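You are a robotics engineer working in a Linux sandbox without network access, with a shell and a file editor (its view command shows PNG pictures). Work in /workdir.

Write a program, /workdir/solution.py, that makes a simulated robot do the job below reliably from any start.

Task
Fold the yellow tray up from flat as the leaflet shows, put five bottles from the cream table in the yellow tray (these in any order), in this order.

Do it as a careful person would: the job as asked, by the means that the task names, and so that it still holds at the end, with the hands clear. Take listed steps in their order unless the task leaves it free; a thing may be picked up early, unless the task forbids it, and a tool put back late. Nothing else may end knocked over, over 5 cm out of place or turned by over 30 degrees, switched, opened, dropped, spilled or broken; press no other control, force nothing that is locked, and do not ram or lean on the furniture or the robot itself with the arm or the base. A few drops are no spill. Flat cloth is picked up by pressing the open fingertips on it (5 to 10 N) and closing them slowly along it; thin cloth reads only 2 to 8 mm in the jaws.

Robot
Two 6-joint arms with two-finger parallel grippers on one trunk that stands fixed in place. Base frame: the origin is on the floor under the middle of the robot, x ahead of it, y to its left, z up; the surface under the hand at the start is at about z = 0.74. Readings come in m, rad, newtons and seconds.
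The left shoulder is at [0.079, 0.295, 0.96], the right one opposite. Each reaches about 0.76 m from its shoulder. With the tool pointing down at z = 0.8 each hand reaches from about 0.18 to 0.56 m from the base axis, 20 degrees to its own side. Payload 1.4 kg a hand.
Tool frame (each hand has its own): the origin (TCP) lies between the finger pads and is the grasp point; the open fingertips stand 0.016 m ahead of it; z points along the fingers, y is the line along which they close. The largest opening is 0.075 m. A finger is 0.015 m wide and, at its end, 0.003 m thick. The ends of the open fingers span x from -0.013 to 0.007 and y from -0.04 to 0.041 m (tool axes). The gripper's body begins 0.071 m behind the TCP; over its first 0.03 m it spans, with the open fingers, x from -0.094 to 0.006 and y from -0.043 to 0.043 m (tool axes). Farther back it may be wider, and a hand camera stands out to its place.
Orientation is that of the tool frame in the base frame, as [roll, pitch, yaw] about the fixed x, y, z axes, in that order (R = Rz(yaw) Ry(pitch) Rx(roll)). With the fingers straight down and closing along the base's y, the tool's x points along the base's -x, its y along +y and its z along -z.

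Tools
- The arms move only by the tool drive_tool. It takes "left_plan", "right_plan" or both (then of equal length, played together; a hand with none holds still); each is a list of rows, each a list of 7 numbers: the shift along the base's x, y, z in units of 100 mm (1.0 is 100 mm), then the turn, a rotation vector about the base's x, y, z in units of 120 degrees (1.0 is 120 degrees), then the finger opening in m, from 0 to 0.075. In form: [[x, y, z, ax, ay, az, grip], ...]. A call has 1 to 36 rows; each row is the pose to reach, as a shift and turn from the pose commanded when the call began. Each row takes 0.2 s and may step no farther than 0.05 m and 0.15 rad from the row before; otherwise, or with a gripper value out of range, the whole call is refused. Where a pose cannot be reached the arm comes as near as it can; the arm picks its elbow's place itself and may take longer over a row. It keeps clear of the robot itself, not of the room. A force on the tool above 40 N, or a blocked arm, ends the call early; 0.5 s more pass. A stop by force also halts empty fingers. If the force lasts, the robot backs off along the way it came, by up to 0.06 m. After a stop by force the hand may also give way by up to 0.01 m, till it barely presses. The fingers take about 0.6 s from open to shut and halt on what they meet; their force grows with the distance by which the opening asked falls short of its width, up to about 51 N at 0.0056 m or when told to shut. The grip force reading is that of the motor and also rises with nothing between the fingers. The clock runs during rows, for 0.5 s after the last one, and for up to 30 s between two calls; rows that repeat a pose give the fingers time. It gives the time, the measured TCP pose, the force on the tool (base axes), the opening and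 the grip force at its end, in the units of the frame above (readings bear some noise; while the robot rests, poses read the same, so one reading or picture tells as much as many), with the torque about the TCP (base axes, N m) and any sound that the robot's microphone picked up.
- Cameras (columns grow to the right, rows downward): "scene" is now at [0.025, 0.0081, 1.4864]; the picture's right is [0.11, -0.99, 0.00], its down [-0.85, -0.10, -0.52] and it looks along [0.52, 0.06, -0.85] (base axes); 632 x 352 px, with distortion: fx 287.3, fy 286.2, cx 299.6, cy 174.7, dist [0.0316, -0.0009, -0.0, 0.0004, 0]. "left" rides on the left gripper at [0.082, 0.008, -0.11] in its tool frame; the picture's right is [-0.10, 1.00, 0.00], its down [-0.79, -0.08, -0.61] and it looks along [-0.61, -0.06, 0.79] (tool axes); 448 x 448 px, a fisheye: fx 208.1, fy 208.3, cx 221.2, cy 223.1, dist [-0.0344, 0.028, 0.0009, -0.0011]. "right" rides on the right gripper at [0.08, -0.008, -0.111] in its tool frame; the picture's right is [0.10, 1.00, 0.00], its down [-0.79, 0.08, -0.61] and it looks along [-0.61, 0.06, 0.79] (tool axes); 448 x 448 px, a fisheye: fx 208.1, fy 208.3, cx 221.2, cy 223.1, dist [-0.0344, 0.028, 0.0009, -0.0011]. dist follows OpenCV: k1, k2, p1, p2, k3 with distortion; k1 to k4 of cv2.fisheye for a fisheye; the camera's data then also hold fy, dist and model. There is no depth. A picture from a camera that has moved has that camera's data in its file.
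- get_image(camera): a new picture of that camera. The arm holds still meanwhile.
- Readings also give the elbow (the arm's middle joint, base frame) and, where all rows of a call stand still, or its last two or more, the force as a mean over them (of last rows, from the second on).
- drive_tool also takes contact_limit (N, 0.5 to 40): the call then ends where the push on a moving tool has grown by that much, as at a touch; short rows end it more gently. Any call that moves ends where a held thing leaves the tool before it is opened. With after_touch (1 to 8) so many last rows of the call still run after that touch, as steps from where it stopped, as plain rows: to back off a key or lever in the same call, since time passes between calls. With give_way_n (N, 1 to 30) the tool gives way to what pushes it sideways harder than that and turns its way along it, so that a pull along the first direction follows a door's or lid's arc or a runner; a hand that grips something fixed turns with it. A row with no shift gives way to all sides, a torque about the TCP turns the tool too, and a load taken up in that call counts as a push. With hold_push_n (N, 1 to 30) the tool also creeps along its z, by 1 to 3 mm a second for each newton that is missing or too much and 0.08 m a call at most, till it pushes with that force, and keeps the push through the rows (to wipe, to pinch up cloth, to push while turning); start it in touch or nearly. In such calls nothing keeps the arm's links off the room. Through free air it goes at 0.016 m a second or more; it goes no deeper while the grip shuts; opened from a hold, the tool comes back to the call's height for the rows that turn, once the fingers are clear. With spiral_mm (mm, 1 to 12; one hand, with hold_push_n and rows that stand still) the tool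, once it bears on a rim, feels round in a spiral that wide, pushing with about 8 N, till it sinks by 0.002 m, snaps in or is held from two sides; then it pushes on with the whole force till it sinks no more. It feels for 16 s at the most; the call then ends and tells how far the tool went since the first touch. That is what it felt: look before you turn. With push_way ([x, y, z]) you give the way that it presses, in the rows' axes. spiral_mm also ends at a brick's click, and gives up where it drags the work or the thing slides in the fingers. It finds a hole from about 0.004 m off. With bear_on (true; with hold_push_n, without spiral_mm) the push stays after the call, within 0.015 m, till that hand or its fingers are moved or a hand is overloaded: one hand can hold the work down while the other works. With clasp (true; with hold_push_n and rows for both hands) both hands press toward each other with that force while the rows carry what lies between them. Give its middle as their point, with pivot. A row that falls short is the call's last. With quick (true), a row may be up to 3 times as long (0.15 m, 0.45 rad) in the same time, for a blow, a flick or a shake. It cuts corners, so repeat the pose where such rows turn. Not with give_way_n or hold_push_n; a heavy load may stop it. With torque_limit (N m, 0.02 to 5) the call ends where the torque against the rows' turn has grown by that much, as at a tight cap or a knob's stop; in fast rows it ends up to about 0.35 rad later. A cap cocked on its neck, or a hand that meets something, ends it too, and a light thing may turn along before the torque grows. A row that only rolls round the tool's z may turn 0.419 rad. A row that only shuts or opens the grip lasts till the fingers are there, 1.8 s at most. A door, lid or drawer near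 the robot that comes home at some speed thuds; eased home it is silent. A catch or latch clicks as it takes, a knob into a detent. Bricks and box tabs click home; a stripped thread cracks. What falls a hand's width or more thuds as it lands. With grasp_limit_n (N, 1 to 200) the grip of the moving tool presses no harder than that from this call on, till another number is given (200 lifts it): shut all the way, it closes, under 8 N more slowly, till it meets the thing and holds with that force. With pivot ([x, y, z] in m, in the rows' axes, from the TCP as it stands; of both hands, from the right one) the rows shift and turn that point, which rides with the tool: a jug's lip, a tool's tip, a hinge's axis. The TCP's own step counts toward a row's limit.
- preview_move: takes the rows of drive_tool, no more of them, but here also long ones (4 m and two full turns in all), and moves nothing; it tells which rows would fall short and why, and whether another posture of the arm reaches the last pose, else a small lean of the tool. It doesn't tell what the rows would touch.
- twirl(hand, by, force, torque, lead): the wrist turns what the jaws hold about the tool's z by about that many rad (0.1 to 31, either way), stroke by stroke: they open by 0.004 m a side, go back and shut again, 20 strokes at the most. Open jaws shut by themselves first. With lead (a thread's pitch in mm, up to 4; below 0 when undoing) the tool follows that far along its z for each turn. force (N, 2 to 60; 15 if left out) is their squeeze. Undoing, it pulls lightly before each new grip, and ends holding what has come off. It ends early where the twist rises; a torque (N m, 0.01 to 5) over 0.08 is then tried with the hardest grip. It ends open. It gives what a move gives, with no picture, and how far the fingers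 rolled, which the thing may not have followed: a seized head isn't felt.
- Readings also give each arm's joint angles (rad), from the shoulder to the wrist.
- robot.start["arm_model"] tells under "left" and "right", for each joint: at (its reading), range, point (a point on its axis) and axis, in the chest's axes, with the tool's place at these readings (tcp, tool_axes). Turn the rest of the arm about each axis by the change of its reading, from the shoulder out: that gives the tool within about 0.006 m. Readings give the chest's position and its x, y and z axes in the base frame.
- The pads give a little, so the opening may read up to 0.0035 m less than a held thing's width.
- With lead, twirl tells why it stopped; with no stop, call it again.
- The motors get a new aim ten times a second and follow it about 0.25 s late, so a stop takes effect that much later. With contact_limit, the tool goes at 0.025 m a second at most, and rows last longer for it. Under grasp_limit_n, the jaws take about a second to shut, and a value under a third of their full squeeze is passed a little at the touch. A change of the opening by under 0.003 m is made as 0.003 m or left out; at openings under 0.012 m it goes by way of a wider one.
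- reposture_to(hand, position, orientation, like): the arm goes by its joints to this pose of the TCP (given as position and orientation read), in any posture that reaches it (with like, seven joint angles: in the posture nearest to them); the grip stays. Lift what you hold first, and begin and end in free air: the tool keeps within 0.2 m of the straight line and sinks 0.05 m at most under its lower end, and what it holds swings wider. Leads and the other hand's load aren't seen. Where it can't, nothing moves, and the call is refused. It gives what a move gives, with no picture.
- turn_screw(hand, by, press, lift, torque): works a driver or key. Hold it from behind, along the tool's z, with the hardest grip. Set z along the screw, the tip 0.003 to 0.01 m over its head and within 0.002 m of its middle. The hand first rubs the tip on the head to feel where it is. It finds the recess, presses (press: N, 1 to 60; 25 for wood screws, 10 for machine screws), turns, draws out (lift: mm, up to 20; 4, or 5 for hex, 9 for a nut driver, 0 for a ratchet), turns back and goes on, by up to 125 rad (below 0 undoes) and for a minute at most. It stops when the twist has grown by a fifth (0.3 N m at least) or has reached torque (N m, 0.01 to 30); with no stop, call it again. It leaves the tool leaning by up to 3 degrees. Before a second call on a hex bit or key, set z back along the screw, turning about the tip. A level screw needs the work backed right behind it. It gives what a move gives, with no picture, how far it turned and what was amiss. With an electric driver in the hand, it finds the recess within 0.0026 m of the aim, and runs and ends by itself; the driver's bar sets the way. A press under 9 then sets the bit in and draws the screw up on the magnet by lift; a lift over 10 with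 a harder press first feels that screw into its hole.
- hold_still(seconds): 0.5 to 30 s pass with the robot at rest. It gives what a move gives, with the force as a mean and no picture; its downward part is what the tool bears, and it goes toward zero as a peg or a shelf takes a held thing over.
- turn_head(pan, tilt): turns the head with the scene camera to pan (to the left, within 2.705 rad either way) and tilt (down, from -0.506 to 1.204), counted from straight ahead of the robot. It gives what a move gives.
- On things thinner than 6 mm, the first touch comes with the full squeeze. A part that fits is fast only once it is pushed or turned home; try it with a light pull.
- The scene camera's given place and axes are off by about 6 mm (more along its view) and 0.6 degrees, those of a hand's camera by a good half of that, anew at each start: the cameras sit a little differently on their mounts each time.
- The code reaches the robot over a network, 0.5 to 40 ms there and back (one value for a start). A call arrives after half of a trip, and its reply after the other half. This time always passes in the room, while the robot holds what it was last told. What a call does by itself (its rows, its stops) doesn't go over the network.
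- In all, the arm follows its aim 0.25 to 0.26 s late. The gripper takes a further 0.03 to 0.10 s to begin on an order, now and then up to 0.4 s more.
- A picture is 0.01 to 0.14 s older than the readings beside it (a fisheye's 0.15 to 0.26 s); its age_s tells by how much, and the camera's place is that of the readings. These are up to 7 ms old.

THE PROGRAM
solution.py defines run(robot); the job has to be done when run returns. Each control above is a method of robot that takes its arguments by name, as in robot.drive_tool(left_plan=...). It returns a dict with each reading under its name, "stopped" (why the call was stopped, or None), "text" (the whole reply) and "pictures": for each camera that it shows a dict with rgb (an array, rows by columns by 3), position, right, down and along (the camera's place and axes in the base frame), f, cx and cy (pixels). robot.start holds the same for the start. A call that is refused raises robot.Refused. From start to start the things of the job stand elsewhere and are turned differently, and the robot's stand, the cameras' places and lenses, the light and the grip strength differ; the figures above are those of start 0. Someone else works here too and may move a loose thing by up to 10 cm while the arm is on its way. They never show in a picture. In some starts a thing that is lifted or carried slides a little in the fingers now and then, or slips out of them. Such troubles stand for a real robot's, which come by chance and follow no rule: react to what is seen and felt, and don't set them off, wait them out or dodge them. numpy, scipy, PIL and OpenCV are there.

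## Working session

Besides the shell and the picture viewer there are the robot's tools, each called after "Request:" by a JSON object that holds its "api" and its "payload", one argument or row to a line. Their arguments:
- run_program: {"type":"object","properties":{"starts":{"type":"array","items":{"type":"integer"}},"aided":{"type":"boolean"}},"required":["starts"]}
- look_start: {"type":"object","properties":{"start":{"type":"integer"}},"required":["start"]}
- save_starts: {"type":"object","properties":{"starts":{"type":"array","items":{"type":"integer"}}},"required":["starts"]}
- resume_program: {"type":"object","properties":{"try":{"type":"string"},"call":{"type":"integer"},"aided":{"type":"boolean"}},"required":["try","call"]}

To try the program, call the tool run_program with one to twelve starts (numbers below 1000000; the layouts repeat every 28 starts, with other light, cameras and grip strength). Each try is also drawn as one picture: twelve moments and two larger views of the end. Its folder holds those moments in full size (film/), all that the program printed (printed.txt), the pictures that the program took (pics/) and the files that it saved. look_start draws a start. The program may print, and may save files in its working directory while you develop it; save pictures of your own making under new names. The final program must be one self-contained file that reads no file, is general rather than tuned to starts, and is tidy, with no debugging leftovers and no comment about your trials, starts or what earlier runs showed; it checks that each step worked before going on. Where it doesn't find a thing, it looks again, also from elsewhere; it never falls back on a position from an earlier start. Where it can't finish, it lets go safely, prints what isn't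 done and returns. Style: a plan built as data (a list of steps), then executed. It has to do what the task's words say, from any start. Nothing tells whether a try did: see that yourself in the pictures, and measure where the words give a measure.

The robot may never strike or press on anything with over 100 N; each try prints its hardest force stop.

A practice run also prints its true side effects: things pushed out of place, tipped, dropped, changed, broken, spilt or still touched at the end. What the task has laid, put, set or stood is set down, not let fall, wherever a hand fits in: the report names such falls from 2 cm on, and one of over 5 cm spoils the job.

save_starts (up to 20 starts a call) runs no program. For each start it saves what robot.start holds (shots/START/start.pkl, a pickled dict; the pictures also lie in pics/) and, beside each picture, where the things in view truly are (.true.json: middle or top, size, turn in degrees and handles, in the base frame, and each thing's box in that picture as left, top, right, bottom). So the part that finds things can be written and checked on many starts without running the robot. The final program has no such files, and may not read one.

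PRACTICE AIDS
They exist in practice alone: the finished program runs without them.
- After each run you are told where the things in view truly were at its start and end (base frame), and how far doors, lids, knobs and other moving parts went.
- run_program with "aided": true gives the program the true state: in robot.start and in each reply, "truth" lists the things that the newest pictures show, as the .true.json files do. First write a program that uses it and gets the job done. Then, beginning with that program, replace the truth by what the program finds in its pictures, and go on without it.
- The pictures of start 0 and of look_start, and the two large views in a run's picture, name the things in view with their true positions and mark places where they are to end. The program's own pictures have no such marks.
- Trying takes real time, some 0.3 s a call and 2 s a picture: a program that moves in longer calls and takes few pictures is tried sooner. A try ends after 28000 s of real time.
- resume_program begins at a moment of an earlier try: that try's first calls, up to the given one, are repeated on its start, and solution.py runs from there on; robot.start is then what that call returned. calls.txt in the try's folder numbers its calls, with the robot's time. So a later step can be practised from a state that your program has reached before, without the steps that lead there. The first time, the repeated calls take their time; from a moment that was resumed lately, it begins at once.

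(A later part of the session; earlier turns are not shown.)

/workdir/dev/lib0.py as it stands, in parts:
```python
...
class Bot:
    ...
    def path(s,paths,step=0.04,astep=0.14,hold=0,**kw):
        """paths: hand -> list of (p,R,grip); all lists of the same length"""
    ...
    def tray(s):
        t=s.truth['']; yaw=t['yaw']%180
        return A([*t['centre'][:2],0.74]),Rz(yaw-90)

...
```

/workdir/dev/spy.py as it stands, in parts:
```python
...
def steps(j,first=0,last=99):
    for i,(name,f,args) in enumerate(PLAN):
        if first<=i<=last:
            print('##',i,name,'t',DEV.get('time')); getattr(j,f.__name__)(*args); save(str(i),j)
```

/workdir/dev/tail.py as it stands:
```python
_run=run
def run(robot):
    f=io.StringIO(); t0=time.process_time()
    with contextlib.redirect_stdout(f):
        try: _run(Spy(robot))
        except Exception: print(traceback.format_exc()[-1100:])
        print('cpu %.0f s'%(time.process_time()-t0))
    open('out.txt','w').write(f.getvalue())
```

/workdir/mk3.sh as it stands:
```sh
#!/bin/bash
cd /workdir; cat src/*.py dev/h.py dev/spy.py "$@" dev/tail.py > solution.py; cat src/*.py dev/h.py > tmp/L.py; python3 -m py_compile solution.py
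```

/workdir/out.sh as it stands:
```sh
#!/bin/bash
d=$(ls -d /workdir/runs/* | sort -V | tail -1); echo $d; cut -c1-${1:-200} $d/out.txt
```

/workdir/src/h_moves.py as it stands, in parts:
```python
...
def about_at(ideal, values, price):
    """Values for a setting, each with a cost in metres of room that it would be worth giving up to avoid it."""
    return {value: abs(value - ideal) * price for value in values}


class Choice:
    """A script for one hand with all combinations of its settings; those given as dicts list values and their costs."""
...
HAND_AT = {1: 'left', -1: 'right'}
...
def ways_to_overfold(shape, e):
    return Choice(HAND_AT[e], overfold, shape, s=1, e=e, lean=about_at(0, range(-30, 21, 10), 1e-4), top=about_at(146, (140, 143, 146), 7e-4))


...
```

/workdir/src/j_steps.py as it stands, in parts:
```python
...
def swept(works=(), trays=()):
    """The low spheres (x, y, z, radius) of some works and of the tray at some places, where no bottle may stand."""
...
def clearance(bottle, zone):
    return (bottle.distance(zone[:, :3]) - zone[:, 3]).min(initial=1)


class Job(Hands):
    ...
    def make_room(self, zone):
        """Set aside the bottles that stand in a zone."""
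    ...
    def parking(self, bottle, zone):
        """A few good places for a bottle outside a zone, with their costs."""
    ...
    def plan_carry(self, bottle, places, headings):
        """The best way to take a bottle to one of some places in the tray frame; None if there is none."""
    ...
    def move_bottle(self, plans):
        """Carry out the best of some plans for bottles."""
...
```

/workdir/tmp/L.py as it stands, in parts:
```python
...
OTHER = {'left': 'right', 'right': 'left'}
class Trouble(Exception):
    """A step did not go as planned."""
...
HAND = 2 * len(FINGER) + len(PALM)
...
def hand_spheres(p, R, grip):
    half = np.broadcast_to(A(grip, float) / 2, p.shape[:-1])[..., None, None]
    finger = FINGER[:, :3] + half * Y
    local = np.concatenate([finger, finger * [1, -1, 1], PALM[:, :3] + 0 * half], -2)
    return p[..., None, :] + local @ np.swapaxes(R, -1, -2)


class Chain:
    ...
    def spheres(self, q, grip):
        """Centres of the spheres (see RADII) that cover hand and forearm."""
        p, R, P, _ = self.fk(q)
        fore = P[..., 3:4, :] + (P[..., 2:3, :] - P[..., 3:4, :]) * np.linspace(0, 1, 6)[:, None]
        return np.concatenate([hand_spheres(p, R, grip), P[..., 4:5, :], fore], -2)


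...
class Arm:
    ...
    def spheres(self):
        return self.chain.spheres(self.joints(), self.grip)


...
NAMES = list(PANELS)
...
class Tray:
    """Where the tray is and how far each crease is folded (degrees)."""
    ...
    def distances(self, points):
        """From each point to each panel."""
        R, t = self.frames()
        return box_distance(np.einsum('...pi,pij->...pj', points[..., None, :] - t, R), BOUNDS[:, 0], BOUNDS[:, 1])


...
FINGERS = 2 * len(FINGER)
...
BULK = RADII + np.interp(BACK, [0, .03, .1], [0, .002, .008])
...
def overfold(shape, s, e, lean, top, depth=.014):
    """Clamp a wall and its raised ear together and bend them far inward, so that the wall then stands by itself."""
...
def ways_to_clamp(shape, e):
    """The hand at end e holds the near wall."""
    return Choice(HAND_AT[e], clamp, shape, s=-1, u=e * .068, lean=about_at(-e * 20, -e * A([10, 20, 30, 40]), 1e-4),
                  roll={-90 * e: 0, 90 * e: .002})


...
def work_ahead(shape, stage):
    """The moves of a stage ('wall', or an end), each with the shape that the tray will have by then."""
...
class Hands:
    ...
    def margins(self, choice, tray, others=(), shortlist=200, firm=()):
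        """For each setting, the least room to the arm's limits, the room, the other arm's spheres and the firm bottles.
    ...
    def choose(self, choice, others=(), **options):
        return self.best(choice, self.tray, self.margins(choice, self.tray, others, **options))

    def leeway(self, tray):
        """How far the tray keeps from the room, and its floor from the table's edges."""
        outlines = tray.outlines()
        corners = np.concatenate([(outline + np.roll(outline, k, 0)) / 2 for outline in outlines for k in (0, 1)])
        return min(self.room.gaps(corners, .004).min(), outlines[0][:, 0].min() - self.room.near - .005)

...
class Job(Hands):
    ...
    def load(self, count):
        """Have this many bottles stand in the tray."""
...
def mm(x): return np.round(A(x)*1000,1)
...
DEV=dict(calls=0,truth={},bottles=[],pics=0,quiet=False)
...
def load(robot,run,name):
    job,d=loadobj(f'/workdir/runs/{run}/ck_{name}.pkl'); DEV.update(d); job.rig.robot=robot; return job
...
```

```bash
cd /workdir && cat src/j_steps.py src/k_plan.py; cat dev/h.py
```

```text
# ---------------------------------------------------------------- the steps of the job

CREASED, STANDING = 37, 70          # a wall's angle from which it can be clamped, and can take its ears
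SPOTS = [(.027, .064), (.027, -.064), (0, 0), (-.027, .064), (-.027, -.064)]


def swept(works=(), trays=()):
    """The low spheres (x, y, z, radius) of some works and of the tray at some places, where no bottle may stand."""
    spheres = [np.c_[work.spheres.reshape(-1, 3), np.tile(BULK, len(work.spheres))] for work in works]
    for R, t in (tray.frames() for tray in trays):
        spheres.append(np.c_[(R[RIM[2]] @ RIM[0][..., None])[..., 0] + t[RIM[2]], np.full(len(RIM[0]), .008)][::3])
    spheres = np.concatenate(spheres)
    return spheres[spheres[:, 2] - spheres[:, 3] < TABLE + HEIGHT + .012]


def clearance(bottle, zone):
    return (bottle.distance(zone[:, :3]) - zone[:, 3]).min(initial=1)


class Job(Hands):
    """The work on the tray and the bottles. Each step looks at what it has done, and raises Trouble if that fell short."""

    def __init__(self, robot):
        super().__init__(robot)
        self.hold, self.stage = None, None      # the work by which a hand holds the near wall, and for what stage
        self.zone = np.zeros((0, 4))            # what the folding is expected to sweep
        self.latched = set()

    # ---- taking stock

    def survey(self):
        """Find the blank, learn the arms' errors from views of it, and map the table."""
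        self.find_blank()
        self.go_home()
        self.find_blank()
        self.calibrate()
        cameras = [self.rig.picture(name) for name in ('scene', *SIDES)]
        if not self.fit(cameras):
            raise Trouble('the blank has moved')
        self.rig.scene = cameras[0].p, cameras[0].R
        self.room.find_edges(cameras, self.tray)
        self.room.find_bottles(cameras, self.tray)
        self.room.find_leaflet(cameras[0], self.tray)
        self.surveyed = True

    def find_blank(self):
        camera = self.rig.picture('scene')
        locate(self.tray, camera, range(-88, 90, 4))
        self.fit([camera])
        self.room = Room(self.tray)

    def inspect(self):
        """With both hands out of the way, find the tray, its shape and the bottles anew."""
        self.let_go()
        cameras = [self.rig.picture(name) for name in ('scene', *SIDES)]
        places = [(camera.p, camera.R) for camera in cameras]
        if not self.fit(cameras, self.unsure):
            for camera, place in zip(cameras, places):
                camera.p, camera.R = place
            locate(self.tray, cameras[0], self.tray.yaw + np.arange(-60, 61, 4))
            if not self.fit(cameras, self.unsure):
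                raise Trouble('the tray was not made out')
        self.room.find_bottles(cameras, self.tray)

    def let_go(self):
        """Open both hands, draw them back along their fingers and take them home."""
        for side in sorted(SIDES, key=lambda side: bool(self.hold) and side == self.hold.side):
            arm = self.arms[side]
            if not arm.in_step:
                self.rig.get_in_step(side)
            if self.free(side, arm.spheres()[None])[0] < .01 and arm.point()[2] < TABLE + .075:
                here = Way(arm.point(), arm.pose()[1], arm.grip)
                self.rig.move(side, let_off(here, min(max(arm.width + .02, .03), OPEN)), .015, grasp_limit_n=200)
        self.hold = self.stage = None
        self.go_home()

    # ---- preparing a move

    def begin(self, choice):
        """Choose how to do a move, go to its start and look from there."""
        work = self.choose(choice, [self.arms[OTHER[choice.side]].spheres()])
        if work.margin < -.004:
            raise Trouble(f'the {work.side} hand has no room to {work.script.__name__.replace("_", " ")}')
        if any(clearance(bottle, swept([work])) < 0 for bottle in self.room.bottles):
            self.zone = np.r_[self.zone, swept([work])]
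            raise Trouble('a bottle is in the way')
        self.approach(work)
        return work

    def approach(self, work):
        self.travel(work.side, self.tray.place(work.phases(self.tray)['near'])[0])
        self.look(work.side)

    def play(self, work, *phases, step=.012, **options):
        ways = work.phases(self.tray)
        self.go(work.side, sum((ways[phase] for phase in phases), []), step, **options)

    def steady(self, stage):
        """Have the hand that does not work in this stage hold the near wall, with the tray where the other can work."""
        if self.stage == stage:
            return
        e = 1 if stage == -1 else -1
        if self.hold and self.hold.side != HAND_AT[e]:
            self.inspect()
        shape = self.tray.angles
        ahead = work_ahead(shape, stage)
        hold = Choice(self.hold.side, clamp, shape, **self.hold.setting) if self.hold else ways_to_clamp(shape, e)
        if not self.hold and self.choose(hold).margin < .003:
            self.slide(ways_to_clamp(shape, -e), [hold, *ahead])
            self.inspect()
        self.slide(hold, ahead)
        self.stage = stage

    def slide(self, hold, ahead):
        """Take hold of the near wall, unless it is held already, and slide the tray to where the work ahead can be done."""
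        _, stations, grip, works = self.placing(self.tray, hold, ahead)
        if grip is None or grip.margin < -.004:
            raise Trouble('no place was found to work on the tray')
        self.make_room(swept([grip, *works], stations))
        if not self.hold:
            self.take_hold(grip)
        if stations[-1].yaw != stations[0].yaw or (stations[-1].centre != stations[0].centre).any():
            arm, here = self.arms[grip.side], stations[0]
            held = arm.aim().but(p=here.local(arm.aim().p), R=here.T.T @ arm.aim().R, force=NO_FORCE)
            ways = [station.place([held.but(UP * .003)])[0] for station in stations]
            self.rig.move(grip.side, [ways[0].but(rows=2), *ways[1:], ways[-1].but(-UP * .003, rows=2),
                                      ways[-1].but(-UP * .003, force=-10 * UP, rows=3)], .012, .06)
            self.tray = stations[-1].folded(self.tray.angles)
            self.go_home([OTHER[grip.side]])
            if not self.fit([self.picture('scene'), self.picture(OTHER[grip.side])]):
                raise Trouble('the tray did not follow the hand')

    def take_hold(self, work):
        self.approach(work)
        self.play(work, 'near', 'straddle')
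        self.play(work, 'pinch', grasp_limit_n=200)
        if not .001 < self.arms[work.side].width < .005:
            raise Trouble('the near wall is not between the fingers')
        self.hold = work

    # ---- folding

    def crease_near_wall(self):
        """Pin the blank where it lies with one hand and crease the near wall with the other."""
        shape, plans = self.tray.angles, []
        if shape['wall', -1] >= CREASED:
            return
        for e in (1, -1):
            works = [self.choose(ways_to_flick(shape, -1, e)),
                     self.choose(ways_to_stroke({**shape, ('ear', -1, e): max(shape['ear', -1, e], 20)}, -1, e))]
            works.append(self.choose(ways_to_pin({**shape, ('wall', -1): 80}, -1, e), np.r_[works[0].spheres[::4], works[1].spheres[::2]]))
            plans.append((min(work.merit for work in works) + .003 * (shape['ear', -1, e] > 14), e, works))
        _, e, works = max(plans, key=lambda plan: plan[0])
        self.forecast(swept(works, [self.tray]))
        self.make_room(self.zone)
        self.approach(works[2])
        self.play(works[2], 'near', 'press')
        self.crease(-1, e)
        self.inspect()

    def crease_far_wall(self):
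        if self.tray.angles['wall', 1] < CREASED:
            self.steady('wall')
            self.crease(1, 1)

    def crease(self, s, e):
        """Raise an ear off the table and swing its wall up by it, until the wall stays up far enough to be clamped."""
        wall, ear = ('wall', s), ('ear', s, e)
        for _ in range(7):
            shape = self.tray.angles
            if shape[wall] >= CREASED:
                return
            if shape[ear] < 14 and shape[wall] < 14:
                work = self.begin(ways_to_flick(shape, s, e))
                self.land(work.side, work.phases(self.tray)['land'][0])
                self.play(work, 'lift', step=.02)
            else:
                work = self.begin(ways_to_stroke(shape, s, e))
                phases = work.phases(self.tray)
                self.go(work.side, phases['near'] + phases['scoop'] + phases['pinch'], .008, grasp_limit_n=200)
                if not .001 < self.arms[work.side].width < .006:
                    raise Trouble('the ear is not between the fingers')
                self.go(work.side, phases['swing'])
                self.rig.wait(30)
                self.go(work.side, phases['leave'])
            self.look(work.side, [wall, ear])
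        raise Trouble('the wall does not stay up')

    def stand_far_wall(self):
        if self.tray.angles['wall', 1] >= STANDING:
            return
        self.crease_far_wall()
        self.steady('wall')
        work = self.begin(ways_to_overfold(self.tray.angles, 1))
        self.play(work, 'near', 'straddle')
        self.play(work, 'pinch')
        if not .001 < self.arms[work.side].width < .009:
            raise Trouble('the far wall is not between the fingers')
        phases = work.phases(self.tray, depth=np.clip(self.where(work.side)[2], .009, .03))
        self.go(work.side, phases['swing'])
        self.rig.wait(30)
        self.go(work.side, phases['leave'])
        self.look(work.side, [('wall', 1), ('ear', 1, 1)])
        if self.tray.angles['wall', 1] < STANDING:
            raise Trouble('the far wall does not stand')

    def turn_ear_in(self, s, e):
        ear = 'ear', s, e
        if self.tray.angles[ear] > 78:
            return
        self.steady(e)
        work = self.begin(ways_to_fold_ear(self.tray.angles, s, e))
        phases = work.phases(self.tray)
        self.go(work.side, phases['near'] + phases['sweep'])
        self.go(work.side, phases['pinch'] + phases['leave'])
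        self.look(work.side, [ear])
        if self.tray.angles[ear] <= 78:
            raise Trouble('the ear sprang back')

    def lift_flap(self, e):
        if self.tray.angles['outer', e] > 25:
            return
        self.steady(e)
        work = self.begin(ways_at_flap(raise_flap, self.tray.angles, e))
        self.play(work, 'near', 'wait')
        held = self.arms[self.hold.side].aim()
        eased = held.but(force=NO_FORCE)
        self.rig.move(self.hold.side, [eased.but(rows=2), eased.but(UP * .028, rows=4)])
        self.play(work, 'slip')
        self.rig.move(self.hold.side, [eased.but(rows=4), held.but(rows=3)])
        self.play(work, 'bend', 'leave')
        self.look(work.side, [('outer', e)])
        if self.tray.angles['outer', e] <= 25:
            raise Trouble('the end flap stayed down')

    def close_end(self, e):
        """Roll the flap over the ears and click its tabs into the floor."""
        self.steady(e)
        shape, clicks = self.tray.angles, self.rig.clicks
        if shape['top', e] + shape['inner', e] < 150:
            work = self.begin(ways_at_flap(roll_end, shape, e))
            phases = work.phases(self.tray)
            self.go(work.side, phases['near'] + phases['behind'])
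            self.push(work.side, phases['push'], 16)
            work.script = latch
        else:
            work = self.begin(ways_at_flap(latch, shape, e))
            self.play(work, 'near', 'straddle')
        self.play(work, 'squeeze', grasp_limit_n=200)
        for _ in range(4):
            if self.rig.clicks > clicks:
                break
            self.play(work, 'ease')
            self.play(work, 'nip', grasp_limit_n=5)
            self.play(work, 'drag')
        self.play(work, 'leave', grasp_limit_n=200)
        self.play(work, 'above', 'press')
        if self.rig.clicks == clicks:
            raise Trouble('the tabs did not click home')
        self.latched.add(e)
        self.tray.angles.update({name: 90 for name in HINGES if name[0] == 'wall' or name[-1] == e})
        self.unsure.clear()

    # ---- bottles

    def forecast(self, zone):
        """Add to the zone what the later stages will sweep, so that bottles need to be set aside only once."""
        tray, zones = self.tray.folded({('wall', -1): 45}), [self.zone, zone]
        for stage, e in (('wall', -1), (1, -1), (-1, 1)):
            hold, ahead = ways_to_clamp(tray.angles, e), work_ahead(tray.angles, stage)
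            if self.margins(hold, tray).max() < .003:
                hold, ahead = ways_to_clamp(tray.angles, -e), [hold, *ahead]
            _, stations, grip, works = self.placing(tray, hold, ahead)
            zones.append(swept([grip, *works] if grip else [], stations))
            tray = stations[-1].folded(UPRIGHT if stage == 'wall' else {name: 90 for name in HINGES if name[0] != 'wall' and name[-1] == stage})
        self.zone = np.concatenate(zones)

    def make_room(self, zone):
        """Set aside the bottles that stand in a zone."""
        for _ in range(8):
            blocking = [bottle for bottle in self.room.bottles if clearance(bottle, zone) < .006]
            if not blocking:
                return
            if self.hold:
                self.zone = np.r_[self.zone, zone]
                raise Trouble('a bottle is in the way')
            self.move_bottle([self.plan_carry(bottle, self.parking(bottle, zone), range(-60, 61, 30)) for bottle in blocking])

    def parking(self, bottle, zone):
        """A few good places for a bottle outside a zone, with their costs."""
        room = self.room
        feet = Map([room.near + .035, room.right + .04], [.66, room.left - .05], TABLE, .02).points.reshape(-1, 3)
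        middles, others = feet + UP * HEIGHT / 2, [other for other in room.bottles if other is not bottle]
        around = np.min([room.gaps(middles, .06), self.tray.distances(middles).min(-1) - .055,
                         *(other.distance(middles) - .045 for other in others)], 0)
        feet = feet[(around > 0) & (np.min([np.linalg.norm(feet[:, :2] - arm.chain.points[0][:2], axis=1) for arm in self.arms.values()], 0) < .56)]
        now, later = (A([clearance(Bottle(foot), spheres) for foot in feet]) for spheres in (zone, self.zone))
        costs = (.5 * np.maximum(.018 - now, 0) + .08 * np.maximum(.025 - later, 0) + .01 * np.linalg.norm(feet - bottle.foot, axis=1)
                 + 1. * (now < .008))
        places = {}
        while len(places) < 5 and len(costs) and costs.min() < 1:
            foot = feet[np.argmin(costs)]
            places[tuple(self.tray.local(foot))] = costs.min()
            costs[np.linalg.norm(feet - foot, axis=1) < .05] = 1
        return places

    def plan_carry(self, bottle, places, headings):
        """The best way to take a bottle to one of some places in the tray frame; None if there is none."""
        others, local, goals = [other for other in self.bottles() if np.linalg.norm(other.foot - bottle.foot) > .001], bottle.seen_from(self.tray), {}
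        for place, cost in places.items():
            line = np.linspace(bottle.middle, self.tray.at(place) + UP * .03, 30)
            rise = (.095 if any(other.distance(line).min() < RADIUS + .006 for other in others)
                    else .068 if self.tray.distances(line).min() < .04 else .025)
            goals[(*place, rise)] = cost + .02 * rise
        works = []
        for side, arm in self.arms.items():
            away = self.tray.T.T @ (bottle.foot - arm.chain.points[0])
            if not goals or np.hypot(*away[:2]) > .68:
                continue
            bearing, axis = (math.degrees(math.atan2(v[1], v[0])) for v in (away, local.axis))
            azimuths = (about_at(bearing, bearing + np.arange(-90, 91, 18), 1e-5) if bottle.standing else {axis: 0, axis - math.copysign(180, axis): 0})
            tilts = about_at(10, (0, 15, 30, 42), 4e-5) if bottle.standing else dict.fromkeys((-42, -35, 38, 46), 0)
            choice = Choice(side, carry, self.tray.angles, HINGES, bottle=local, goal=goals, azimuth=azimuths, tilt=tilts,
                            heading=about_at(0, headings, 1e-5))
            works.append(self.choose(choice, firm=others or [Bottle(np.zeros(3))]))
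        return max(works, key=lambda work: work.merit, default=None), bottle

    def move_bottle(self, plans):
        """Carry out the best of some plans for bottles."""
        work, bottle = max(plans, key=lambda plan: plan[0].merit if plan[0] else -9)
        if work is None or work.margin < -.004:
            raise Trouble('no way was found to move a bottle')
        side, arm, goal = work.side, self.arms[work.side], A(work.setting['goal'][:3])
        self.go_home([OTHER[side]])
        arm.error = np.zeros(3)
        self.travel(side, self.tray.place(work.phases(self.tray)['near'])[0])
        if refine(bottle, [self.rig.picture(side)], self.tray, (.016, .004)) < .45:
            raise Trouble('the bottle is no longer there')
        work.setting = {**work.setting, 'bottle': bottle.seen_from(self.tray)}
        self.play(work, 'near', 'down')
        self.play(work, 'shut', grasp_limit_n=25)
        if not .032 < arm.width < .041:
            raise Trouble('the bottle is not between the fingers')
        self.room.bottles.remove(bottle)
        self.play(work, 'carry', step=.02, carrying=True)
        inside = goal[2] > CARD / 2
        if inside:
            self.look(side)
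        self.play(work, 'lower', step=.01, carrying=True)
        self.play(work, 'leave', grasp_limit_n=200)
        if inside:
            self.loaded.append(Bottle(goal))
        else:
            self.room.bottles.append(Bottle(self.tray.at(goal)))

    def load(self, count):
        """Have this many bottles stand in the tray."""
        if self.hold or not self.room.bottles:
            self.inspect()
        while len(self.loaded) < count:
            if not self.room.bottles:
                raise Trouble('no more bottles were found')
            spots = {(v, u, CARD): .0005 * k for k, (v, u) in enumerate(SPOTS)
                     if all(bottle.distance(A([v, u, .03])) > .01 for bottle in self.loaded)}
            self.move_bottle([self.plan_carry(bottle, spots, (-15, 0, 15)) for bottle in self.room.bottles[:2]])


# ---------------------------------------------------------------- the plan

ENDS = {1: 'left', -1: 'right'}
PLAN = [
    ('survey the table', Job.survey, ()),
    ('crease the near wall', Job.crease_near_wall, ()),
    ('crease the far wall', Job.crease_far_wall, ()),
    ('stand the far wall up', Job.stand_far_wall, ()),
    *(step for e, end in ENDS.items() for step in (
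        (f'turn in the far {end} ear', Job.turn_ear_in, (1, e)),
        (f'turn in the near {end} ear', Job.turn_ear_in, (-1, e)),
        (f'lift the {end} flap', Job.lift_flap, (e,)),
        (f'roll the {end} end in and latch it', Job.close_end, (e,)))),
    *((f'put bottle {count} in the tray', Job.load, (count,)) for count in range(1, 6)),
    ('take the hands clear', Job.let_go, ()),
]

# ===== dev harness
import pickle, io, contextlib, traceback, time
np.set_printoptions(precision=4, suppress=True, linewidth=200)
def mm(x): return np.round(A(x)*1000,1)
class _P(pickle.Pickler):
    def reducer_override(s,o):
        if not isinstance(o,type) and globals().get(type(o).__name__) is type(o) and type(o).__module__==__name__: return (dict,([('__cls__',type(o).__name__),*o.__dict__.items()],))
        return NotImplemented
def loadobj(f):
    memo={}
    def fix(o):
        if isinstance(o,dict):
            if id(o) in memo: return memo[id(o)]
            d={k:fix(v) for k,v in o.items()}
            if '__cls__' in d: C=globals()[d.pop('__cls__')]; x=C.__new__(C); x.__dict__.update(d); d=x
            memo[id(o)]=d; return d
        if isinstance(o,list): return [fix(v) for v in o]
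        if isinstance(o,tuple): return tuple(fix(v) for v in o)
        return o
    raw=pickle.load(open(f,'rb')); return fix(raw)
def dumpobj(o,f):
    with open(f,'wb') as h: _P(h).dump(o)
TN={('wall',1):'front wall',('wall',-1):'back wall'}
for _e,_s in((1,'right'),(-1,'left')): TN.update({('ear',1,_e):_s+' front ear',('ear',-1,_e):_s+' back ear',('outer',_e):_s+' outer wall',('top',_e):_s+' wall top',('inner',_e):_s+' inner wall'})
DEV=dict(calls=0,truth={},bottles=[],pics=0,quiet=False)
class Spy:
    def __init__(s,r): s.r=r; s.start=r.start; s.take(r.start)
    def take(s,r):
        for t in r.get('truth',[]):
            if t['name']!='bottle': DEV['truth'][t['name'].replace('yellow tray','').strip()]=t
        if 'truth' in r: DEV['bottles']=[t for t in r['truth'] if t['name']=='bottle']
    def __getattr__(s,n):
        f=getattr(s.r,n)
        if not callable(f) or n=='Refused': return f
        def g(**k):
            r=f(**k); DEV['calls']+=1; s.take(r); DEV['time']=r.get('time',DEV.get('time'))
            extra=[l for l in r['text'].split('\n') if not l.startswith(('left_','right_','chest','head','time','left joints','right joints','stops so far'))]
            if extra and n!='get_image': print('   note:',DEV['calls'],[e[:260] for e in extra])
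            return r
        return g
def truth(): return {k:DEV['truth'][v]['now'] if v in DEV['truth'] else 0. for k,v in TN.items()}
def truetray():
    t=DEV['truth']['']; return Tray([*t['centre'][:2],.74],t['yaw']%180-90)
def tang(): return ' '.join(k[0][0]+''.join('+' if v>0 else '-' for v in k[1:])+'=%.0f'%v for k,v in truth().items() if abs(v)>.7)
def save(name,job):
    r=job.rig.robot; job.rig.robot=None; dumpobj((job,dict(DEV)),f'ck_{name}.pkl'); job.rig.robot=r; print('CHECKPOINT',name,'call',DEV['calls'])
def load(robot,run,name):
    job,d=loadobj(f'/workdir/runs/{run}/ck_{name}.pkl'); DEV.update(d); job.rig.robot=robot; return job
def slim(cam):
    c=Camera.__new__(Camera); c.__dict__={k:v for k,v in cam.__dict__.items() if k not in('light','yellow','card','hues','hidden')}; return c
def fat(c):
    arms=c.arms; c.read_colours(); c.arms=arms; c.hidden|=arms; return c
def keep(job,cams,name):
    dumpobj(dict(cams=[slim(c) for c in cams],tray=job.tray,room=job.room,truth=truth(),all=DEV['truth'],bottles=DEV['bottles'],arms=job.rig.arms),f'x_{name}.pkl')
```

Request:
{"api": "run_program", "payload": {
  "starts": [19],
  "aided": true
}}

```text
start 19: the program ran to its end; ended at 324 s after 84 calls; force stops 0; side effects: none; picture: runs/070_start19/film.png
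truly, at the start (base frame, m): yellow tray middle [0.431, 0.049, 0.741], turned 98.0 degrees; bottle middle [0.46, 0.326, 0.778], turned -20.0 degrees; yellow tray inside top [0.427, 0.049, 0.743], turned 98.0 degrees; bottle middle [0.596, 0.3, 0.778], turned 58.0 degrees; bottle middle [0.374, -0.218, 0.778], turned 150.0 degrees; bottle middle [0.341, 0.332, 0.778], turned -94.0 degrees; bottle middle [0.428, -0.296, 0.778], turned -58.0 degrees; yellow tray left back ear middle [0.359, -0.103, 0.741], turned to 0.0 degrees (shut 90.0, open 0.0); yellow tray right back ear middle [0.321, 0.176, 0.741], turned to 0.0 degrees (shut 90.0, open 0.0); yellow tray right wall top middle [0.408, 0.212, 0.741], turned to 0.0 degrees (shut 90.0, open 0.0); yellow tray right inner wall middle [0.405, 0.239, 0.741], turned to 0.0 degrees (shut 90.0, open 0.0); yellow tray right outer wall middle [0.412, 0.185, 0.741], turned to 0.0 degrees (shut 90.0, open 0.0); yellow tray back wall middle [0.338, 0.036, 0.741], turned to 0.0 degrees (shut 90.0, open 0.0); yellow tray left outer wall middle [0.449, -0.087, 0.741], turned to 0.0 degrees (shut 90.0, open 0.0); yellow tray left wall top middle [0.453, -0.114, 0.741], turned to 0.0 degrees (shut 90.0, open 0.0); yellow tray left inner wall middle [0.457, -0.141, 0.741], turned to 0.0 degrees (shut 90.0, open 0.0)
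truly, at the end (base frame, m): yellow tray middle [0.432, 0.047, 0.741], turned 98.0 degrees; bottle middle [0.323, -0.278, 0.778], turned 143.0 degrees; yellow tray inside top [0.428, 0.046, 0.743], turned 98.0 degrees; bottle middle [0.596, 0.3, 0.778], turned 58.0 degrees; bottle middle [0.341, 0.332, 0.778], turned -94.0 degrees; bottle middle [0.428, -0.296, 0.778], turned -58.0 degrees; bottle middle [0.46, 0.326, 0.778], turned -20.0 degrees; yellow tray right back ear middle [0.344, 0.17, 0.771], turned to 37.1 degrees (shut 90.0, open 0.0); deer card middle [0.353, -0.452, 0.824], turned -90.0 degrees; yellow tray right inner wall middle [0.406, 0.237, 0.742], turned to -0.0 degrees (shut 90.0, open 0.0); yellow tray right wall top middle [0.41, 0.21, 0.742], turned to -0.0 degrees (shut 90.0, open 0.0); yellow tray right outer wall middle [0.413, 0.183, 0.742], turned to 0.1 degrees (shut 90.0, open 0.0); yellow tray left back ear middle [0.367, -0.104, 0.759], turned to 0.0 degrees (shut 90.0, open 0.0); yellow tray back wall middle [0.347, 0.035, 0.76], turned to 48.7 degrees (shut 90.0, open 0.0); yellow tray left inner wall middle [0.457, -0.143, 0.742], turned to -0.0 degrees (shut 90.0, open 0.0); yellow tray right front ear middle [0.504, 0.198, 0.742], turned to 0.0 degrees (shut 90.0, open 0.0)
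truly, parts that move: yellow tray left back ear turns from 90 (shut) to 0 (open) degrees: 0 at the start, 0 to 0 on the way, 0 at the end; yellow tray right back ear turns from 90 (shut) to 0 (open) degrees: 0 at the start, 0 to 67.7 on the way, 37.1 at the end; yellow tray right wall top turns from 90 (shut) to 0 (open) degrees: 0 at the start, 0 to 0 on the way, -0 at the end; yellow tray right inner wall turns from 90 (shut) to 0 (open) degrees: 0 at the start, 0 to 0 on the way, -0 at the end; yellow tray right outer wall turns from 90 (shut) to 0 (open) degrees: 0 at the start, 0 to 0.1 on the way, 0.1 at the end; yellow tray back wall turns from 90 (shut) to 0 (open) degrees: 0 at the start, 0 to 87.7 on the way, 48.7 at the end; yellow tray left outer wall turns from 90 (shut) to 0 (open) degrees: 0 at the start, 0 to 0 on the way, 0 at the end; yellow tray left wall top turns from 90 (shut) to 0 (open) degrees: 0 at the start, 0 to 0 on the way, -0 at the end
```

```bash
cd /workdir && ./out.sh 220
```

```text
/workdir/runs/070_start19
## 0 survey the table t None
  bottles [[0.6, 0.31], [0.38, -0.22], [0.46, 0.33], [0.43, -0.29], [0.34, 0.34]]
CHECKPOINT 0 call 44
## 1 crease the near wall t 142.3
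  place (0.43 0.05 9) -> (0.43 0.05 9) merit 1
  place (0.43 0.05 9) -> (0.39 -0.01 -6) merit 6
  place (0.39 -0.01 -6) -> (0.43 0.06 6) merit 6
 > 44 right carry {'goal': [-0.154, -0.309, 0.0, 0.025], 'azimuth': 6, 'tilt': 15, 'heading': 0.0} m8 [ 0.378 -0.215] 
   go 47 lag [-1.6  1.5 -0.9] f [ 0.2 -0.2 -0.1] w 0.069 
   go 48 lag [-2.6  2.  -3.3] f [-0.4 -0.4  2.9] w 0.0372 
   go 49 lag [-1.7 -0.5  0.2] f [ 0.2  0.2 -0. ] w 0.0372 
   go 50 lag [-5.3 -0.6 -3.7] f [-0.4  0.1  2.4] w 0.0372 
   go 51 lag [-0.6 -0.7  0.5] f [ 0.1  0.1 -0.1] w 0.052 
 > 51 right pin {'v': -0.04, 'u': -0.05, 'tilt': 10, 'lean': 10} m8
  fit 53 OK [[177, 162]] moved [-3.7  0.8] 0.4  | 
   go 54 lag [-1.4 -0.1 -2.3] f [ -0.2  -0.5 -12.7] w 0.0 
 > 54 left flick {'tilt': 8} m8
  fit 56 OK [[160, 138]] moved [-0.7 -0.5] -0.4  | 
   go 57 lag [-2.2  0.4 -1.7] f [0.1 0.1 1.1] w 0.075 
  fit 58 OK [[155, 123]] moved [0.1 0.8] 0.5  | 
  fit 60 OK [[147, 114]] moved [0.6 0.4] 0.0  | 
  fit 62 OK [[143, 112]] moved [-0.2 -0.4] 0.0  | 
  landed [-0.5 -0.1  0.4]
   go 63 lag [ 1.2 -0.3  0.8] f [-0. -0. -1.] w 0.075 e-+=15
  fit 64 OK [[156, 131]] moved [-0.   1.5] -0.4 w-=-1 e-+=15 | e-+=15
 > 64 left stroke {'top': 50, 'tilt': 10} m8
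  fit 66 OK [[160, 131]] moved [-0.6 -0.1] 0.4  | e-+=15
   go 67 lag [-1.8 -1.  -1.1] f [0.  1.2 2. ] w 0.002 e-+=68
   go 68 lag [-5.   0.7  1.7] f [ 0.9  0.1 -3.1] w 0.002 w-=52 e-+=68
   go 70 lag [-0.7  0.2  0. ] f [-0.1 -0.1 -0.6] w 0.04 w-=26 e-+=36
  fit 71 OK [[128, 117]] moved [ 0.8 -0.9] -0.4 w-=24 e-+=37 | w-=26 e-+=36
 > 71 left stroke {'top': 85, 'tilt': 25} m8
  fit 73 OK [[169, 146]] moved [ 0.3 -0.3] -0.1  | w-=26 e-+=36
   go 74 lag [0.9 0.7 0.3] f [ 0.1 -0.3 -0.5] w 0.002 w-=27 e-+=67
   go 75 lag [-2.7  1.9  0.3] f [ 1.   0.2 -1.5] w 0.002 w-=88 e-+=67
   go 77 lag [-0.7  0.3  1.5] f [ 0.2 -0.3 -0.6] w 0.04 w-=49 e-+=37
  fit 78 OK [[151, 135]] moved [ 0.3 -0.3] -0.2 w-=47 e-+=37 | w-=49 e-+=37
  fit 84 OK [[172, 165], [172, 158], [129, 122]] moved [ 3.9 -3.3] -0.1  | w-=49 e-+=37
  bottles [[0.59, 0.31], [0.46, 0.33], [0.43, -0.29], [0.34, 0.34], [0.33, -0.27]]
CHECKPOINT 1 call 84
## 2 crease the far wall t 324.1
  place (0.43 0.05 8) -> (0.41 0.09 6) merit -19
Traceback (most recent call last):
  File "solution.py", line 1866, in run
    try: _run(Spy(robot))
         ~~~~^^^^^^^^^^^^
  File "solution.py", line 1861, in run
    j=Job(robot); DEV['loud']=False; steps(j,0,0); DEV['loud']=True; steps(j,1)
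                                                                     ~~~~~^^^^^
  File "solution.py", line 1859, in steps
    print('##',i,name,'t',DEV.get('time')); getattr(j,f.__name__)(*args); save(str(i),j)
                                            ~~~~~~~~~~~~~~~~~~~~~^^^^^^^
  File "solution.py", line 1544, in crease_far_wall
    self.steady('wall')
    ~~~~~~~~~~~^^^^^^^^
  File "solution.py", line 1492, in steady
    self.slide(hold, ahead)
    ~~~~~~~~~~^^^^^^^^^^^^^
  File "solution.py", line 1499, in slide
    raise Trouble('no place was found to work on the tray')
<run_path>.Trouble: no place was found to work on the tray

cpu 66 s
```

```bash
cd /workdir && cat dev/u.py | head -60; cat > dev/t10.py <<'E'
import sys; sys.path.insert(0,'/workdir/tmp')
from L import *
import L
class R: pass
j=load(R(),sys.argv[1],sys.argv[2]); stage=sys.argv[3]; stage=stage if stage=='wall' else int(stage)
shape=j.tray.angles; print({k:round(v) for k,v in shape.items() if abs(v)>.5})
e=1 if stage==-1 else -1
for c in [ways_to_clamp(shape,e),*work_ahead(shape,stage)]:
    print(c.side,c.script.__name__,'own',mm(c.own.max()),'margin',mm(j.margins(c,j.tray).max()))
print(j.leeway(j.tray), j.room.near,j.room.left,j.room.right,j.room.leaflet)
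E
python3 dev/t10.py 070_start19 1 wall
```

```text
import sys,pickle,json,glob,os
exec(open('/workdir/tmp/L.py').read())
def lay(n):
    st=pickle.load(open(f'/workdir/shots/{n}/start.pkl','rb')); th={}
    for f in glob.glob(f'/workdir/shots/{n}/pics/*.true.json'):
        d=json.load(open(f)); d=d if isinstance(d,list) else d['things']
        for t in d: th[(t['name'],tuple(np.round(t['centre'],2)) if t['name']=='bottle' else 0)]=t
    t=th['yellow tray',0]; tray=Tray([*t['centre'][:2],.74],t['yaw']%180-90)
    return st,tray,A([t['centre'] for k,t in th.items() if k[0]=='bottle']),th
def tile(ims,cols,sc=1):
    while len(ims)%cols: ims.append(ims[0]*0)
    im=np.vstack([np.hstack(ims[i:i+cols]) for i in range(0,len(ims),cols)]); cv2.imwrite('/workdir/tmp/m.png',cv2.resize(im,None,fx=sc,fy=sc,interpolation=cv2.INTER_AREA))
def topview(cam,room,tray,b=()):
    m=Map([.15,tray.centre[1]-.47],[.9,tray.centre[1]+.47],.74,.003); px=cam.project(m.points).astype(np.float32)
    im=cv2.remap(cam.rgb,px[...,0],px[...,1],cv2.INTER_LINEAR)[:,:,::-1].copy(); f=lambda p:tuple(int(v) for v in ((A(p[:2])-m.low)/m.cell)[::-1])
    cv2.rectangle(im,f([room.near,room.right]),f([1,room.left]),(255,0,0),1)
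    R,lo,hi=room.leaflet; cv2.polylines(im,[A([f(R@A(p)) for p in((lo[0],lo[1]),(lo[0],hi[1]),(hi[0],hi[1]),(hi[0],lo[1]))])],True,(0,0,255),1)
    for p in b: cv2.circle(im,f(p),2,(255,0,255),-1)
    for o in room.bottles: cv2.circle(im,f(o.middle),7,(0,255,0) if o.standing else (0,0,255),1)
    return im[::-1,::-1].copy()
def get(f):
    d=loadobj(f); d['cams']=[fat(c) for c in d['cams']]; return d
def overlay(cam,tray,r=3,dots=True):
    im=cam.rgb[:,:,::-1].copy(); k=1; o=0
    if not cam.fisheye:
        x0,y0=np.clip(cam.project(tray.centre).astype(int)-100,0,[432,152]); im=cv2.resize(im[y0:y0+200,x0:x0+200],(448,448),interpolation=cv2.INTER_CUBIC); k=448/200; o=A([x0,y0])-.5+.5/k
    e=Edges(cam,tray.frames(),r)
    if dots:
        for p,f,off in zip(e.pixels,e.found,e.off): cv2.circle(im,tuple(((p-o)*k*16).astype(int).tolist()),16,(255,0,0) if f and abs(off)<1.5 else (0,0,255),-1,shift=4)
    return im
class Fake:
    def __init__(s,st): s.start=st
def runs(pat='*'): return sorted(glob.glob(f'/workdir/runs/{pat}'),key=lambda s:(int(os.path.basename(s).split('_')[0]),s))
{('wall', -1): 47, ('ear', -1, 1): 37}
right clamp own 20.8 margin 8.0
left overfold own -10.9 margin -15.9
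left flick own 21.5 margin 8.0
left stroke own 31.1 margin 8.0
0.05311867375744501 0.28968429214451413 0.4341030601211887 -0.353896939878812 (array([[ 0.9848, -0.1736],
       [ 0.1736,  0.9848]]), array([ 0.7324, -0.2123,  0.    ]), array([0.8904, 0.2334, 1.02  ]))
```

```bash
cd /workdir && cat > dev/t11.py <<'E'
import sys; sys.path.insert(0,'/workdir/tmp')
from L import *
for ear in (0,37):
  shape=Tray([0,0,0],0,{('wall',-1):89,('ear',-1,1):ear,('wall',1):42,('ear',1,1):37}).angles
  for lean in (-30,-20,-10,0,10,20):
    out=[]
    for top in (135,140,146):
      ph=overfold(shape,1,1,lean,top); worst=(9,)
      for name,ways in ph.items():
        for k,w in enumerate(ways):
            h=hand_spheres(w.tcp,w.R,w.grip); d=Tray(np.zeros(3),0,{**shape,**w.shape}).distances(h[FINGERS:])-BULK[FINGERS:HAND,None]
            i,p=np.unravel_index(d.argmin(),d.shape); worst=min(worst,(round(d.min()*1000),name,k,int(i),NAMES[p]))
      out.append(worst)
    print(ear,lean,out)
E
python3 dev/t11.py; grep -n "def far" -A40 dev/y0.py | head -70
```

```text
0 -30 [(-6, 'swing', 5, 8, ('inner', 1)), (-10, 'swing', 5, 8, ('inner', 1)), (-13, 'swing', 5, 8, ('inner', 1))]
0 -20 [(4, 'straddle', 2, 5, ('ear', 1, 1)), (-2, 'swing', 5, 8, ('inner', 1)), (-10, 'swing', 5, 8, ('inner', 1))]
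0 -10 [(9,), (9,), (-2, 'swing', 5, 9, ('ear', -1, 1))]
0 0 [(9,), (9,), (-3, 'swing', 5, 9, ('ear', -1, 1))]
0 10 [(9,), (1, 'swing', 5, 8, ('ear', -1, 1)), (-6, 'swing', 5, 8, ('ear', -1, 1))]
0 20 [(8, 'swing', 5, 8, ('ear', -1, 1)), (-3, 'swing', 5, 8, ('ear', -1, 1)), (-14, 'swing', 5, 8, ('ear', -1, 1))]
37 -30 [(-13, 'swing', 5, 2, ('ear', -1, 1)), (-16, 'swing', 5, 2, ('ear', -1, 1)), (-19, 'swing', 5, 2, ('ear', -1, 1))]
37 -20 [(-16, 'swing', 5, 2, ('ear', -1, 1)), (-20, 'swing', 5, 2, ('ear', -1, 1)), (-23, 'swing', 5, 2, ('ear', -1, 1))]
37 -10 [(-14, 'swing', 5, 5, ('ear', -1, 1)), (-17, 'swing', 5, 5, ('ear', -1, 1)), (-19, 'swing', 5, 5, ('ear', -1, 1))]
37 0 [(-18, 'swing', 5, 5, ('ear', -1, 1)), (-27, 'swing', 5, 5, ('ear', -1, 1)), (-28, 'swing', 5, 5, ('ear', -1, 1))]
37 10 [(-10, 'swing', 5, 5, ('ear', -1, 1)), (-19, 'swing', 5, 5, ('ear', -1, 1)), (-25, 'swing', 5, 5, ('ear', -1, 1))]
37 20 [(-3, 'swing', 5, 8, ('ear', -1, 1)), (-11, 'swing', 5, 8, ('ear', -1, 1)), (-16, 'swing', 5, 5, ('ear', -1, 1))]
```

```bash
cd /workdir && python3 - <<'E'
import re
p='src/h_moves.py'; s=open(p).read()
s=s.replace("""    return Choice(HAND_AT[e], overfold, shape, s=1, e=e, lean=about_at(0, range(-30, 21, 10), 1e-4), top=about_at(146, (140, 143, 146), 7e-4))""",
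"""    \"\"\"The near ear gives way if the hand brushes it.\"\"\"
    return Choice(HAND_AT[e], overfold, {**shape, ('ear', -1, e): 0}, s=1, e=e,
                  lean=about_at(0, range(-30, 21, 10), 1e-4), top=about_at(146, (140, 143, 146), 7e-4))""")
open(p,'w').write(s)
E
cat > res.sh <<'E'
#!/bin/bash
# res.sh RUN CK [LAST] : build a resume program
cd /workdir; cat > dev/zr.py <<F
def run(robot):
    j=load(robot,'$1','$2'); DEV['loud']=${LOUD:-True}; steps(j,$2+1,${3:-99})
F
./mk3.sh dev/zr.py; grep "CHECKPOINT $2 " runs/$1/out.txt
E
chmod +x res.sh; ./res.sh 070_start19 1
```

```text
CHECKPOINT 1 call 84
```

Request:
{"api": "resume_program", "payload": {
  "try": "070_start19",
  "call": 84,
  "aided": true
}}

```text
start 19: the program ran to its end; ended at 360 s after 16 calls; force stops 0; side effects: stall tray is still touched; stall tray back is still touched; picture: runs/071_start19/film.png
truly, at the start (base frame, m): yellow tray middle [0.431, 0.049, 0.741], turned 98.0 degrees; bottle middle [0.46, 0.326, 0.778], turned -20.0 degrees; yellow tray inside top [0.427, 0.049, 0.743], turned 98.0 degrees; bottle middle [0.596, 0.3, 0.778], turned 58.0 degrees; bottle middle [0.374, -0.218, 0.778], turned 150.0 degrees; bottle middle [0.341, 0.332, 0.778], turned -94.0 degrees; bottle middle [0.428, -0.296, 0.778], turned -58.0 degrees; yellow tray left back ear middle [0.359, -0.103, 0.741], turned to 0.0 degrees (shut 90.0, open 0.0); yellow tray right back ear middle [0.321, 0.176, 0.741], turned to 0.0 degrees (shut 90.0, open 0.0); yellow tray right wall top middle [0.408, 0.212, 0.741], turned to 0.0 degrees (shut 90.0, open 0.0); yellow tray right inner wall middle [0.405, 0.239, 0.741], turned to 0.0 degrees (shut 90.0, open 0.0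); yellow tray right outer wall middle [0.412, 0.185, 0.741], turned to 0.0 degrees (shut 90.0, open 0.0); yellow tray back wall middle [0.338, 0.036, 0.741], turned to 0.0 degrees (shut 90.0, open 0.0); yellow tray left outer wall middle [0.449, -0.087, 0.741], turned to 0.0 degrees (shut 90.0, open 0.0); yellow tray left wall top middle [0.453, -0.114, 0.741], turned to 0.0 degrees (shut 90.0, open 0.0); yellow tray left inner wall middle [0.457, -0.141, 0.741], turned to 0.0 degrees (shut 90.0, open 0.0)
truly, at the end (base frame, m): yellow tray middle [0.428, 0.046, 0.741], turned 97.0 degrees; bottle middle [0.323, -0.278, 0.778], turned 143.0 degrees; yellow tray inside top [0.424, 0.045, 0.743], turned 97.0 degrees; bottle middle [0.596, 0.3, 0.778], turned 58.0 degrees; bottle middle [0.341, 0.332, 0.778], turned -94.0 degrees; bottle middle [0.46, 0.326, 0.778], turned -20.0 degrees; yellow tray back wall middle [0.359, 0.037, 0.766], turned to 89.3 degrees (shut 90.0, open 0.0); yellow tray left back ear middle [0.376, -0.102, 0.764], turned to 0.0 degrees (shut 90.0, open 0.0); yellow tray right front ear middle [0.502, 0.195, 0.749], turned to 14.9 degrees (shut 90.0, open 0.0); yellow tray left outer wall middle [0.445, -0.091, 0.742], turned to 0.5 degrees (shut 90.0, open 0.0); yellow tray right wall top middle [0.408, 0.209, 0.742], turned to -0.0 degrees (shut 90.0, open 0.0); yellow tray right outer wall middle [0.411, 0.182, 0.742], turned to 0.3 degrees (shut 90.0, open 0.0); yellow tray left wall top middle [0.448, -0.118, 0.742], turned to -0.0 degrees (shut 90.0, open 0.0); yellow tray right inner wall middle [0.405, 0.236, 0.742], turned to -0.0 degrees (shut 90.0, open 0.0); yellow tray left inner wall middle [0.451, -0.145, 0.742], turned to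 -0.0 degrees (shut 90.0, open 0.0); yellow tray right back ear middle [0.361, 0.173, 0.765], turned to 36.6 degrees (shut 90.0, open 0.0)
truly, parts that move: yellow tray left back ear turns from 90 (shut) to 0 (open) degrees: 0 at the start, 0 to 0 on the way, 0 at the end; yellow tray right back ear turns from 90 (shut) to 0 (open) degrees: 0 at the start, 0 to 67.7 on the way, 36.6 at the end; yellow tray right wall top turns from 90 (shut) to 0 (open) degrees: 0 at the start, 0 to 0 on the way, -0 at the end; yellow tray right inner wall turns from 90 (shut) to 0 (open) degrees: 0 at the start, 0 to 0 on the way, -0 at the end; yellow tray right outer wall turns from 90 (shut) to 0 (open) degrees: 0 at the start, 0 to 0.3 on the way, 0.3 at the end; yellow tray back wall turns from 90 (shut) to 0 (open) degrees: 0 at the start, 0 to 89.3 on the way, 89.3 at the end; yellow tray left outer wall turns from 90 (shut) to 0 (open) degrees: 0 at the start, 0 to 0.5 on the way, 0.5 at the end; yellow tray left wall top turns from 90 (shut) to 0 (open) degrees: 0 at the start, 0 to 0 on the way, -0 at the end
```

```bash
cd /workdir && ./out.sh 220
```

```text
/workdir/runs/071_start19
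## 2 crease the far wall t 324.1
  place (0.43 0.05 8) -> (0.43 0.05 8) merit 2
 > 84 right clamp {'u': -0.068, 'lean': 20, 'roll': 90} m8
  fit 86 OK [[141, 128]] moved [-3.5 -0.3] 0.0  | w-=49 e-+=37
   go 87 lag [-1.5 -0.8 -0.9] f [  0.1   0.1 -12.1] w 0.068 w-=49 e-+=37
   go 88 lag [-9.1  0.  -0.7] f [  0.7  -0.3 -11.8] w 0.0032 w-=89 e-+=37
 > 88 left flick {'tilt': 15} m8
  fit 90 OK [[101, 100]] moved [-4.1  1. ] -0.2  | w-=89 e-+=37
   go 91 lag [ 0.   0.6 -0. ] f [-0.2  0.   0.9] w 0.0732 w-=89 e-+=37
  fit 92 OK [[97, 94]] moved [-1.3  0.1] 0.1  | w-=89 e-+=37
  fit 94 OK [[95, 92]] moved [-0.2  0.3] -0.1  | w-=89 e-+=37
  fit 96 OK [[95, 92]] moved [-1.  -1.3] -0.1  | w-=89 e-+=37
  fit 98 OK [[95, 92]] moved [-0.6  0.4] -0.1  | w-=89 e-+=37
  landed [ 1.4 -0.2  0.8]
   go 99 lag [ 0.4  0.9 -0.9] f [-0.1 -0.1  0.5] w 0.0732 w-=89 e++=15 e-+=37
  fit 100 OK [[108, 105]] moved [1.2 1.8] -0.1 w+=0 e++=14 | w-=89 e++=15 e-+=37
Traceback (most recent call last):
  File "solution.py", line 1868, in run
    try: _run(Spy(robot))
         ~~~~^^^^^^^^^^^^
  File "solution.py", line 1863, in run
    j=load(robot,'070_start19','1'); DEV['loud']=True; steps(j,1+1,99)
                                                       ~~~~~^^^^^^^^^^
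  File "solution.py", line 1861, in steps
    print('##',i,name,'t',DEV.get('time')); getattr(j,f.__name__)(*args); save(str(i),j)
                                            ~~~~~~~~~~~~~~~~~~~~~^^^^^^^
  File "solution.py", line 1547, in crease_far_wall
    self.crease(1, 1)
    ~~~~~~~~~~~^^^^^^
  File "solution.py", line 1561, in crease
    work = self.begin(ways_to_stroke(shape, s, e))
  File "solution.py", line 1469, in begin
    raise Trouble('a bottle is in the way')
<run_path>.Trouble: a bottle is in the way

cpu 10 s
```

```bash
cd /workdir && python3 - <<'E'
p='src/j_steps.py'; s=open(p).read()
s=s.replace('''        work = self.choose(choice, [self.arms[OTHER[choice.side]].spheres()])
        if work.margin < -.004:
            raise Trouble(f'the {work.side} hand has no room to {work.script.__name__.replace("_", " ")}')
        if any(clearance(bottle, swept([work])) < 0 for bottle in self.room.bottles):
            self.zone = np.r_[self.zone, swept([work])]
            raise Trouble('a bottle is in the way')
''','''        other = [self.arms[OTHER[choice.side]].spheres()]
        work = self.choose(choice, other, firm=self.room.bottles)
        if work.margin < -.004 or any(clearance(bottle, swept([work])) < 0 for bottle in self.room.bottles):
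            work = self.choose(choice, other)
            if work.margin < -.004:
                raise Trouble(f'the {work.side} hand has no room to {work.script.__name__.replace("_", " ")}')
            self.make_room(swept([work]))
''')
s=s.replace('''            if self.hold:
                self.zone = np.r_[self.zone, zone]
                raise Trouble('a bottle is in the way')
            self.move_bottle([self.plan_carry(bottle, self.parking(bottle, zone), range(-60, 61, 30)) for bottle in blocking])
''','''            if self.pressing:
                self.needed = np.r_[self.needed, zone]
                raise Trouble('a bottle is in the way')
            self.move_bottle([self.plan_carry(bottle, self.parking(bottle, zone), range(-60, 61, 30)) for bottle in blocking])
''')
open(p,'w').write(s)
E
grep -n "self.hold\b\|self.zone\|self.stage" src/j_steps.py
```

```text
27:        self.hold, self.stage = None, None      # the work by which a hand holds the near wall, and for what stage
28:        self.zone = np.zeros((0, 4))            # what the folding is expected to sweep
69:        for side in sorted(SIDES, key=lambda side: bool(self.hold) and side == self.hold.side):
76:        self.hold = self.stage = None
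103:        if self.stage == stage:
106:        if self.hold and self.hold.side != HAND_AT[e]:
110:        hold = Choice(self.hold.side, clamp, shape, **self.hold.setting) if self.hold else ways_to_clamp(shape, e)
111:        if not self.hold and self.choose(hold).margin < .003:
115:        self.stage = stage
123:        if not self.hold:
142:        self.hold = work
158:        self.make_room(self.zone)
229:        held = self.arms[self.hold.side].aim()
231:        self.rig.move(self.hold.side, [eased.but(rows=2), eased.but(UP * .028, rows=4)])
233:        self.rig.move(self.hold.side, [eased.but(rows=4), held.but(rows=3)])
271:        tray, zones = self.tray.folded({('wall', -1): 45}), [self.zone, zone]
279:        self.zone = np.concatenate(zones)
300:        now, later = (A([clearance(Bottle(foot), spheres) for foot in feet]) for spheres in (zone, self.zone))
361:        if self.hold or not self.room.bottles:
```

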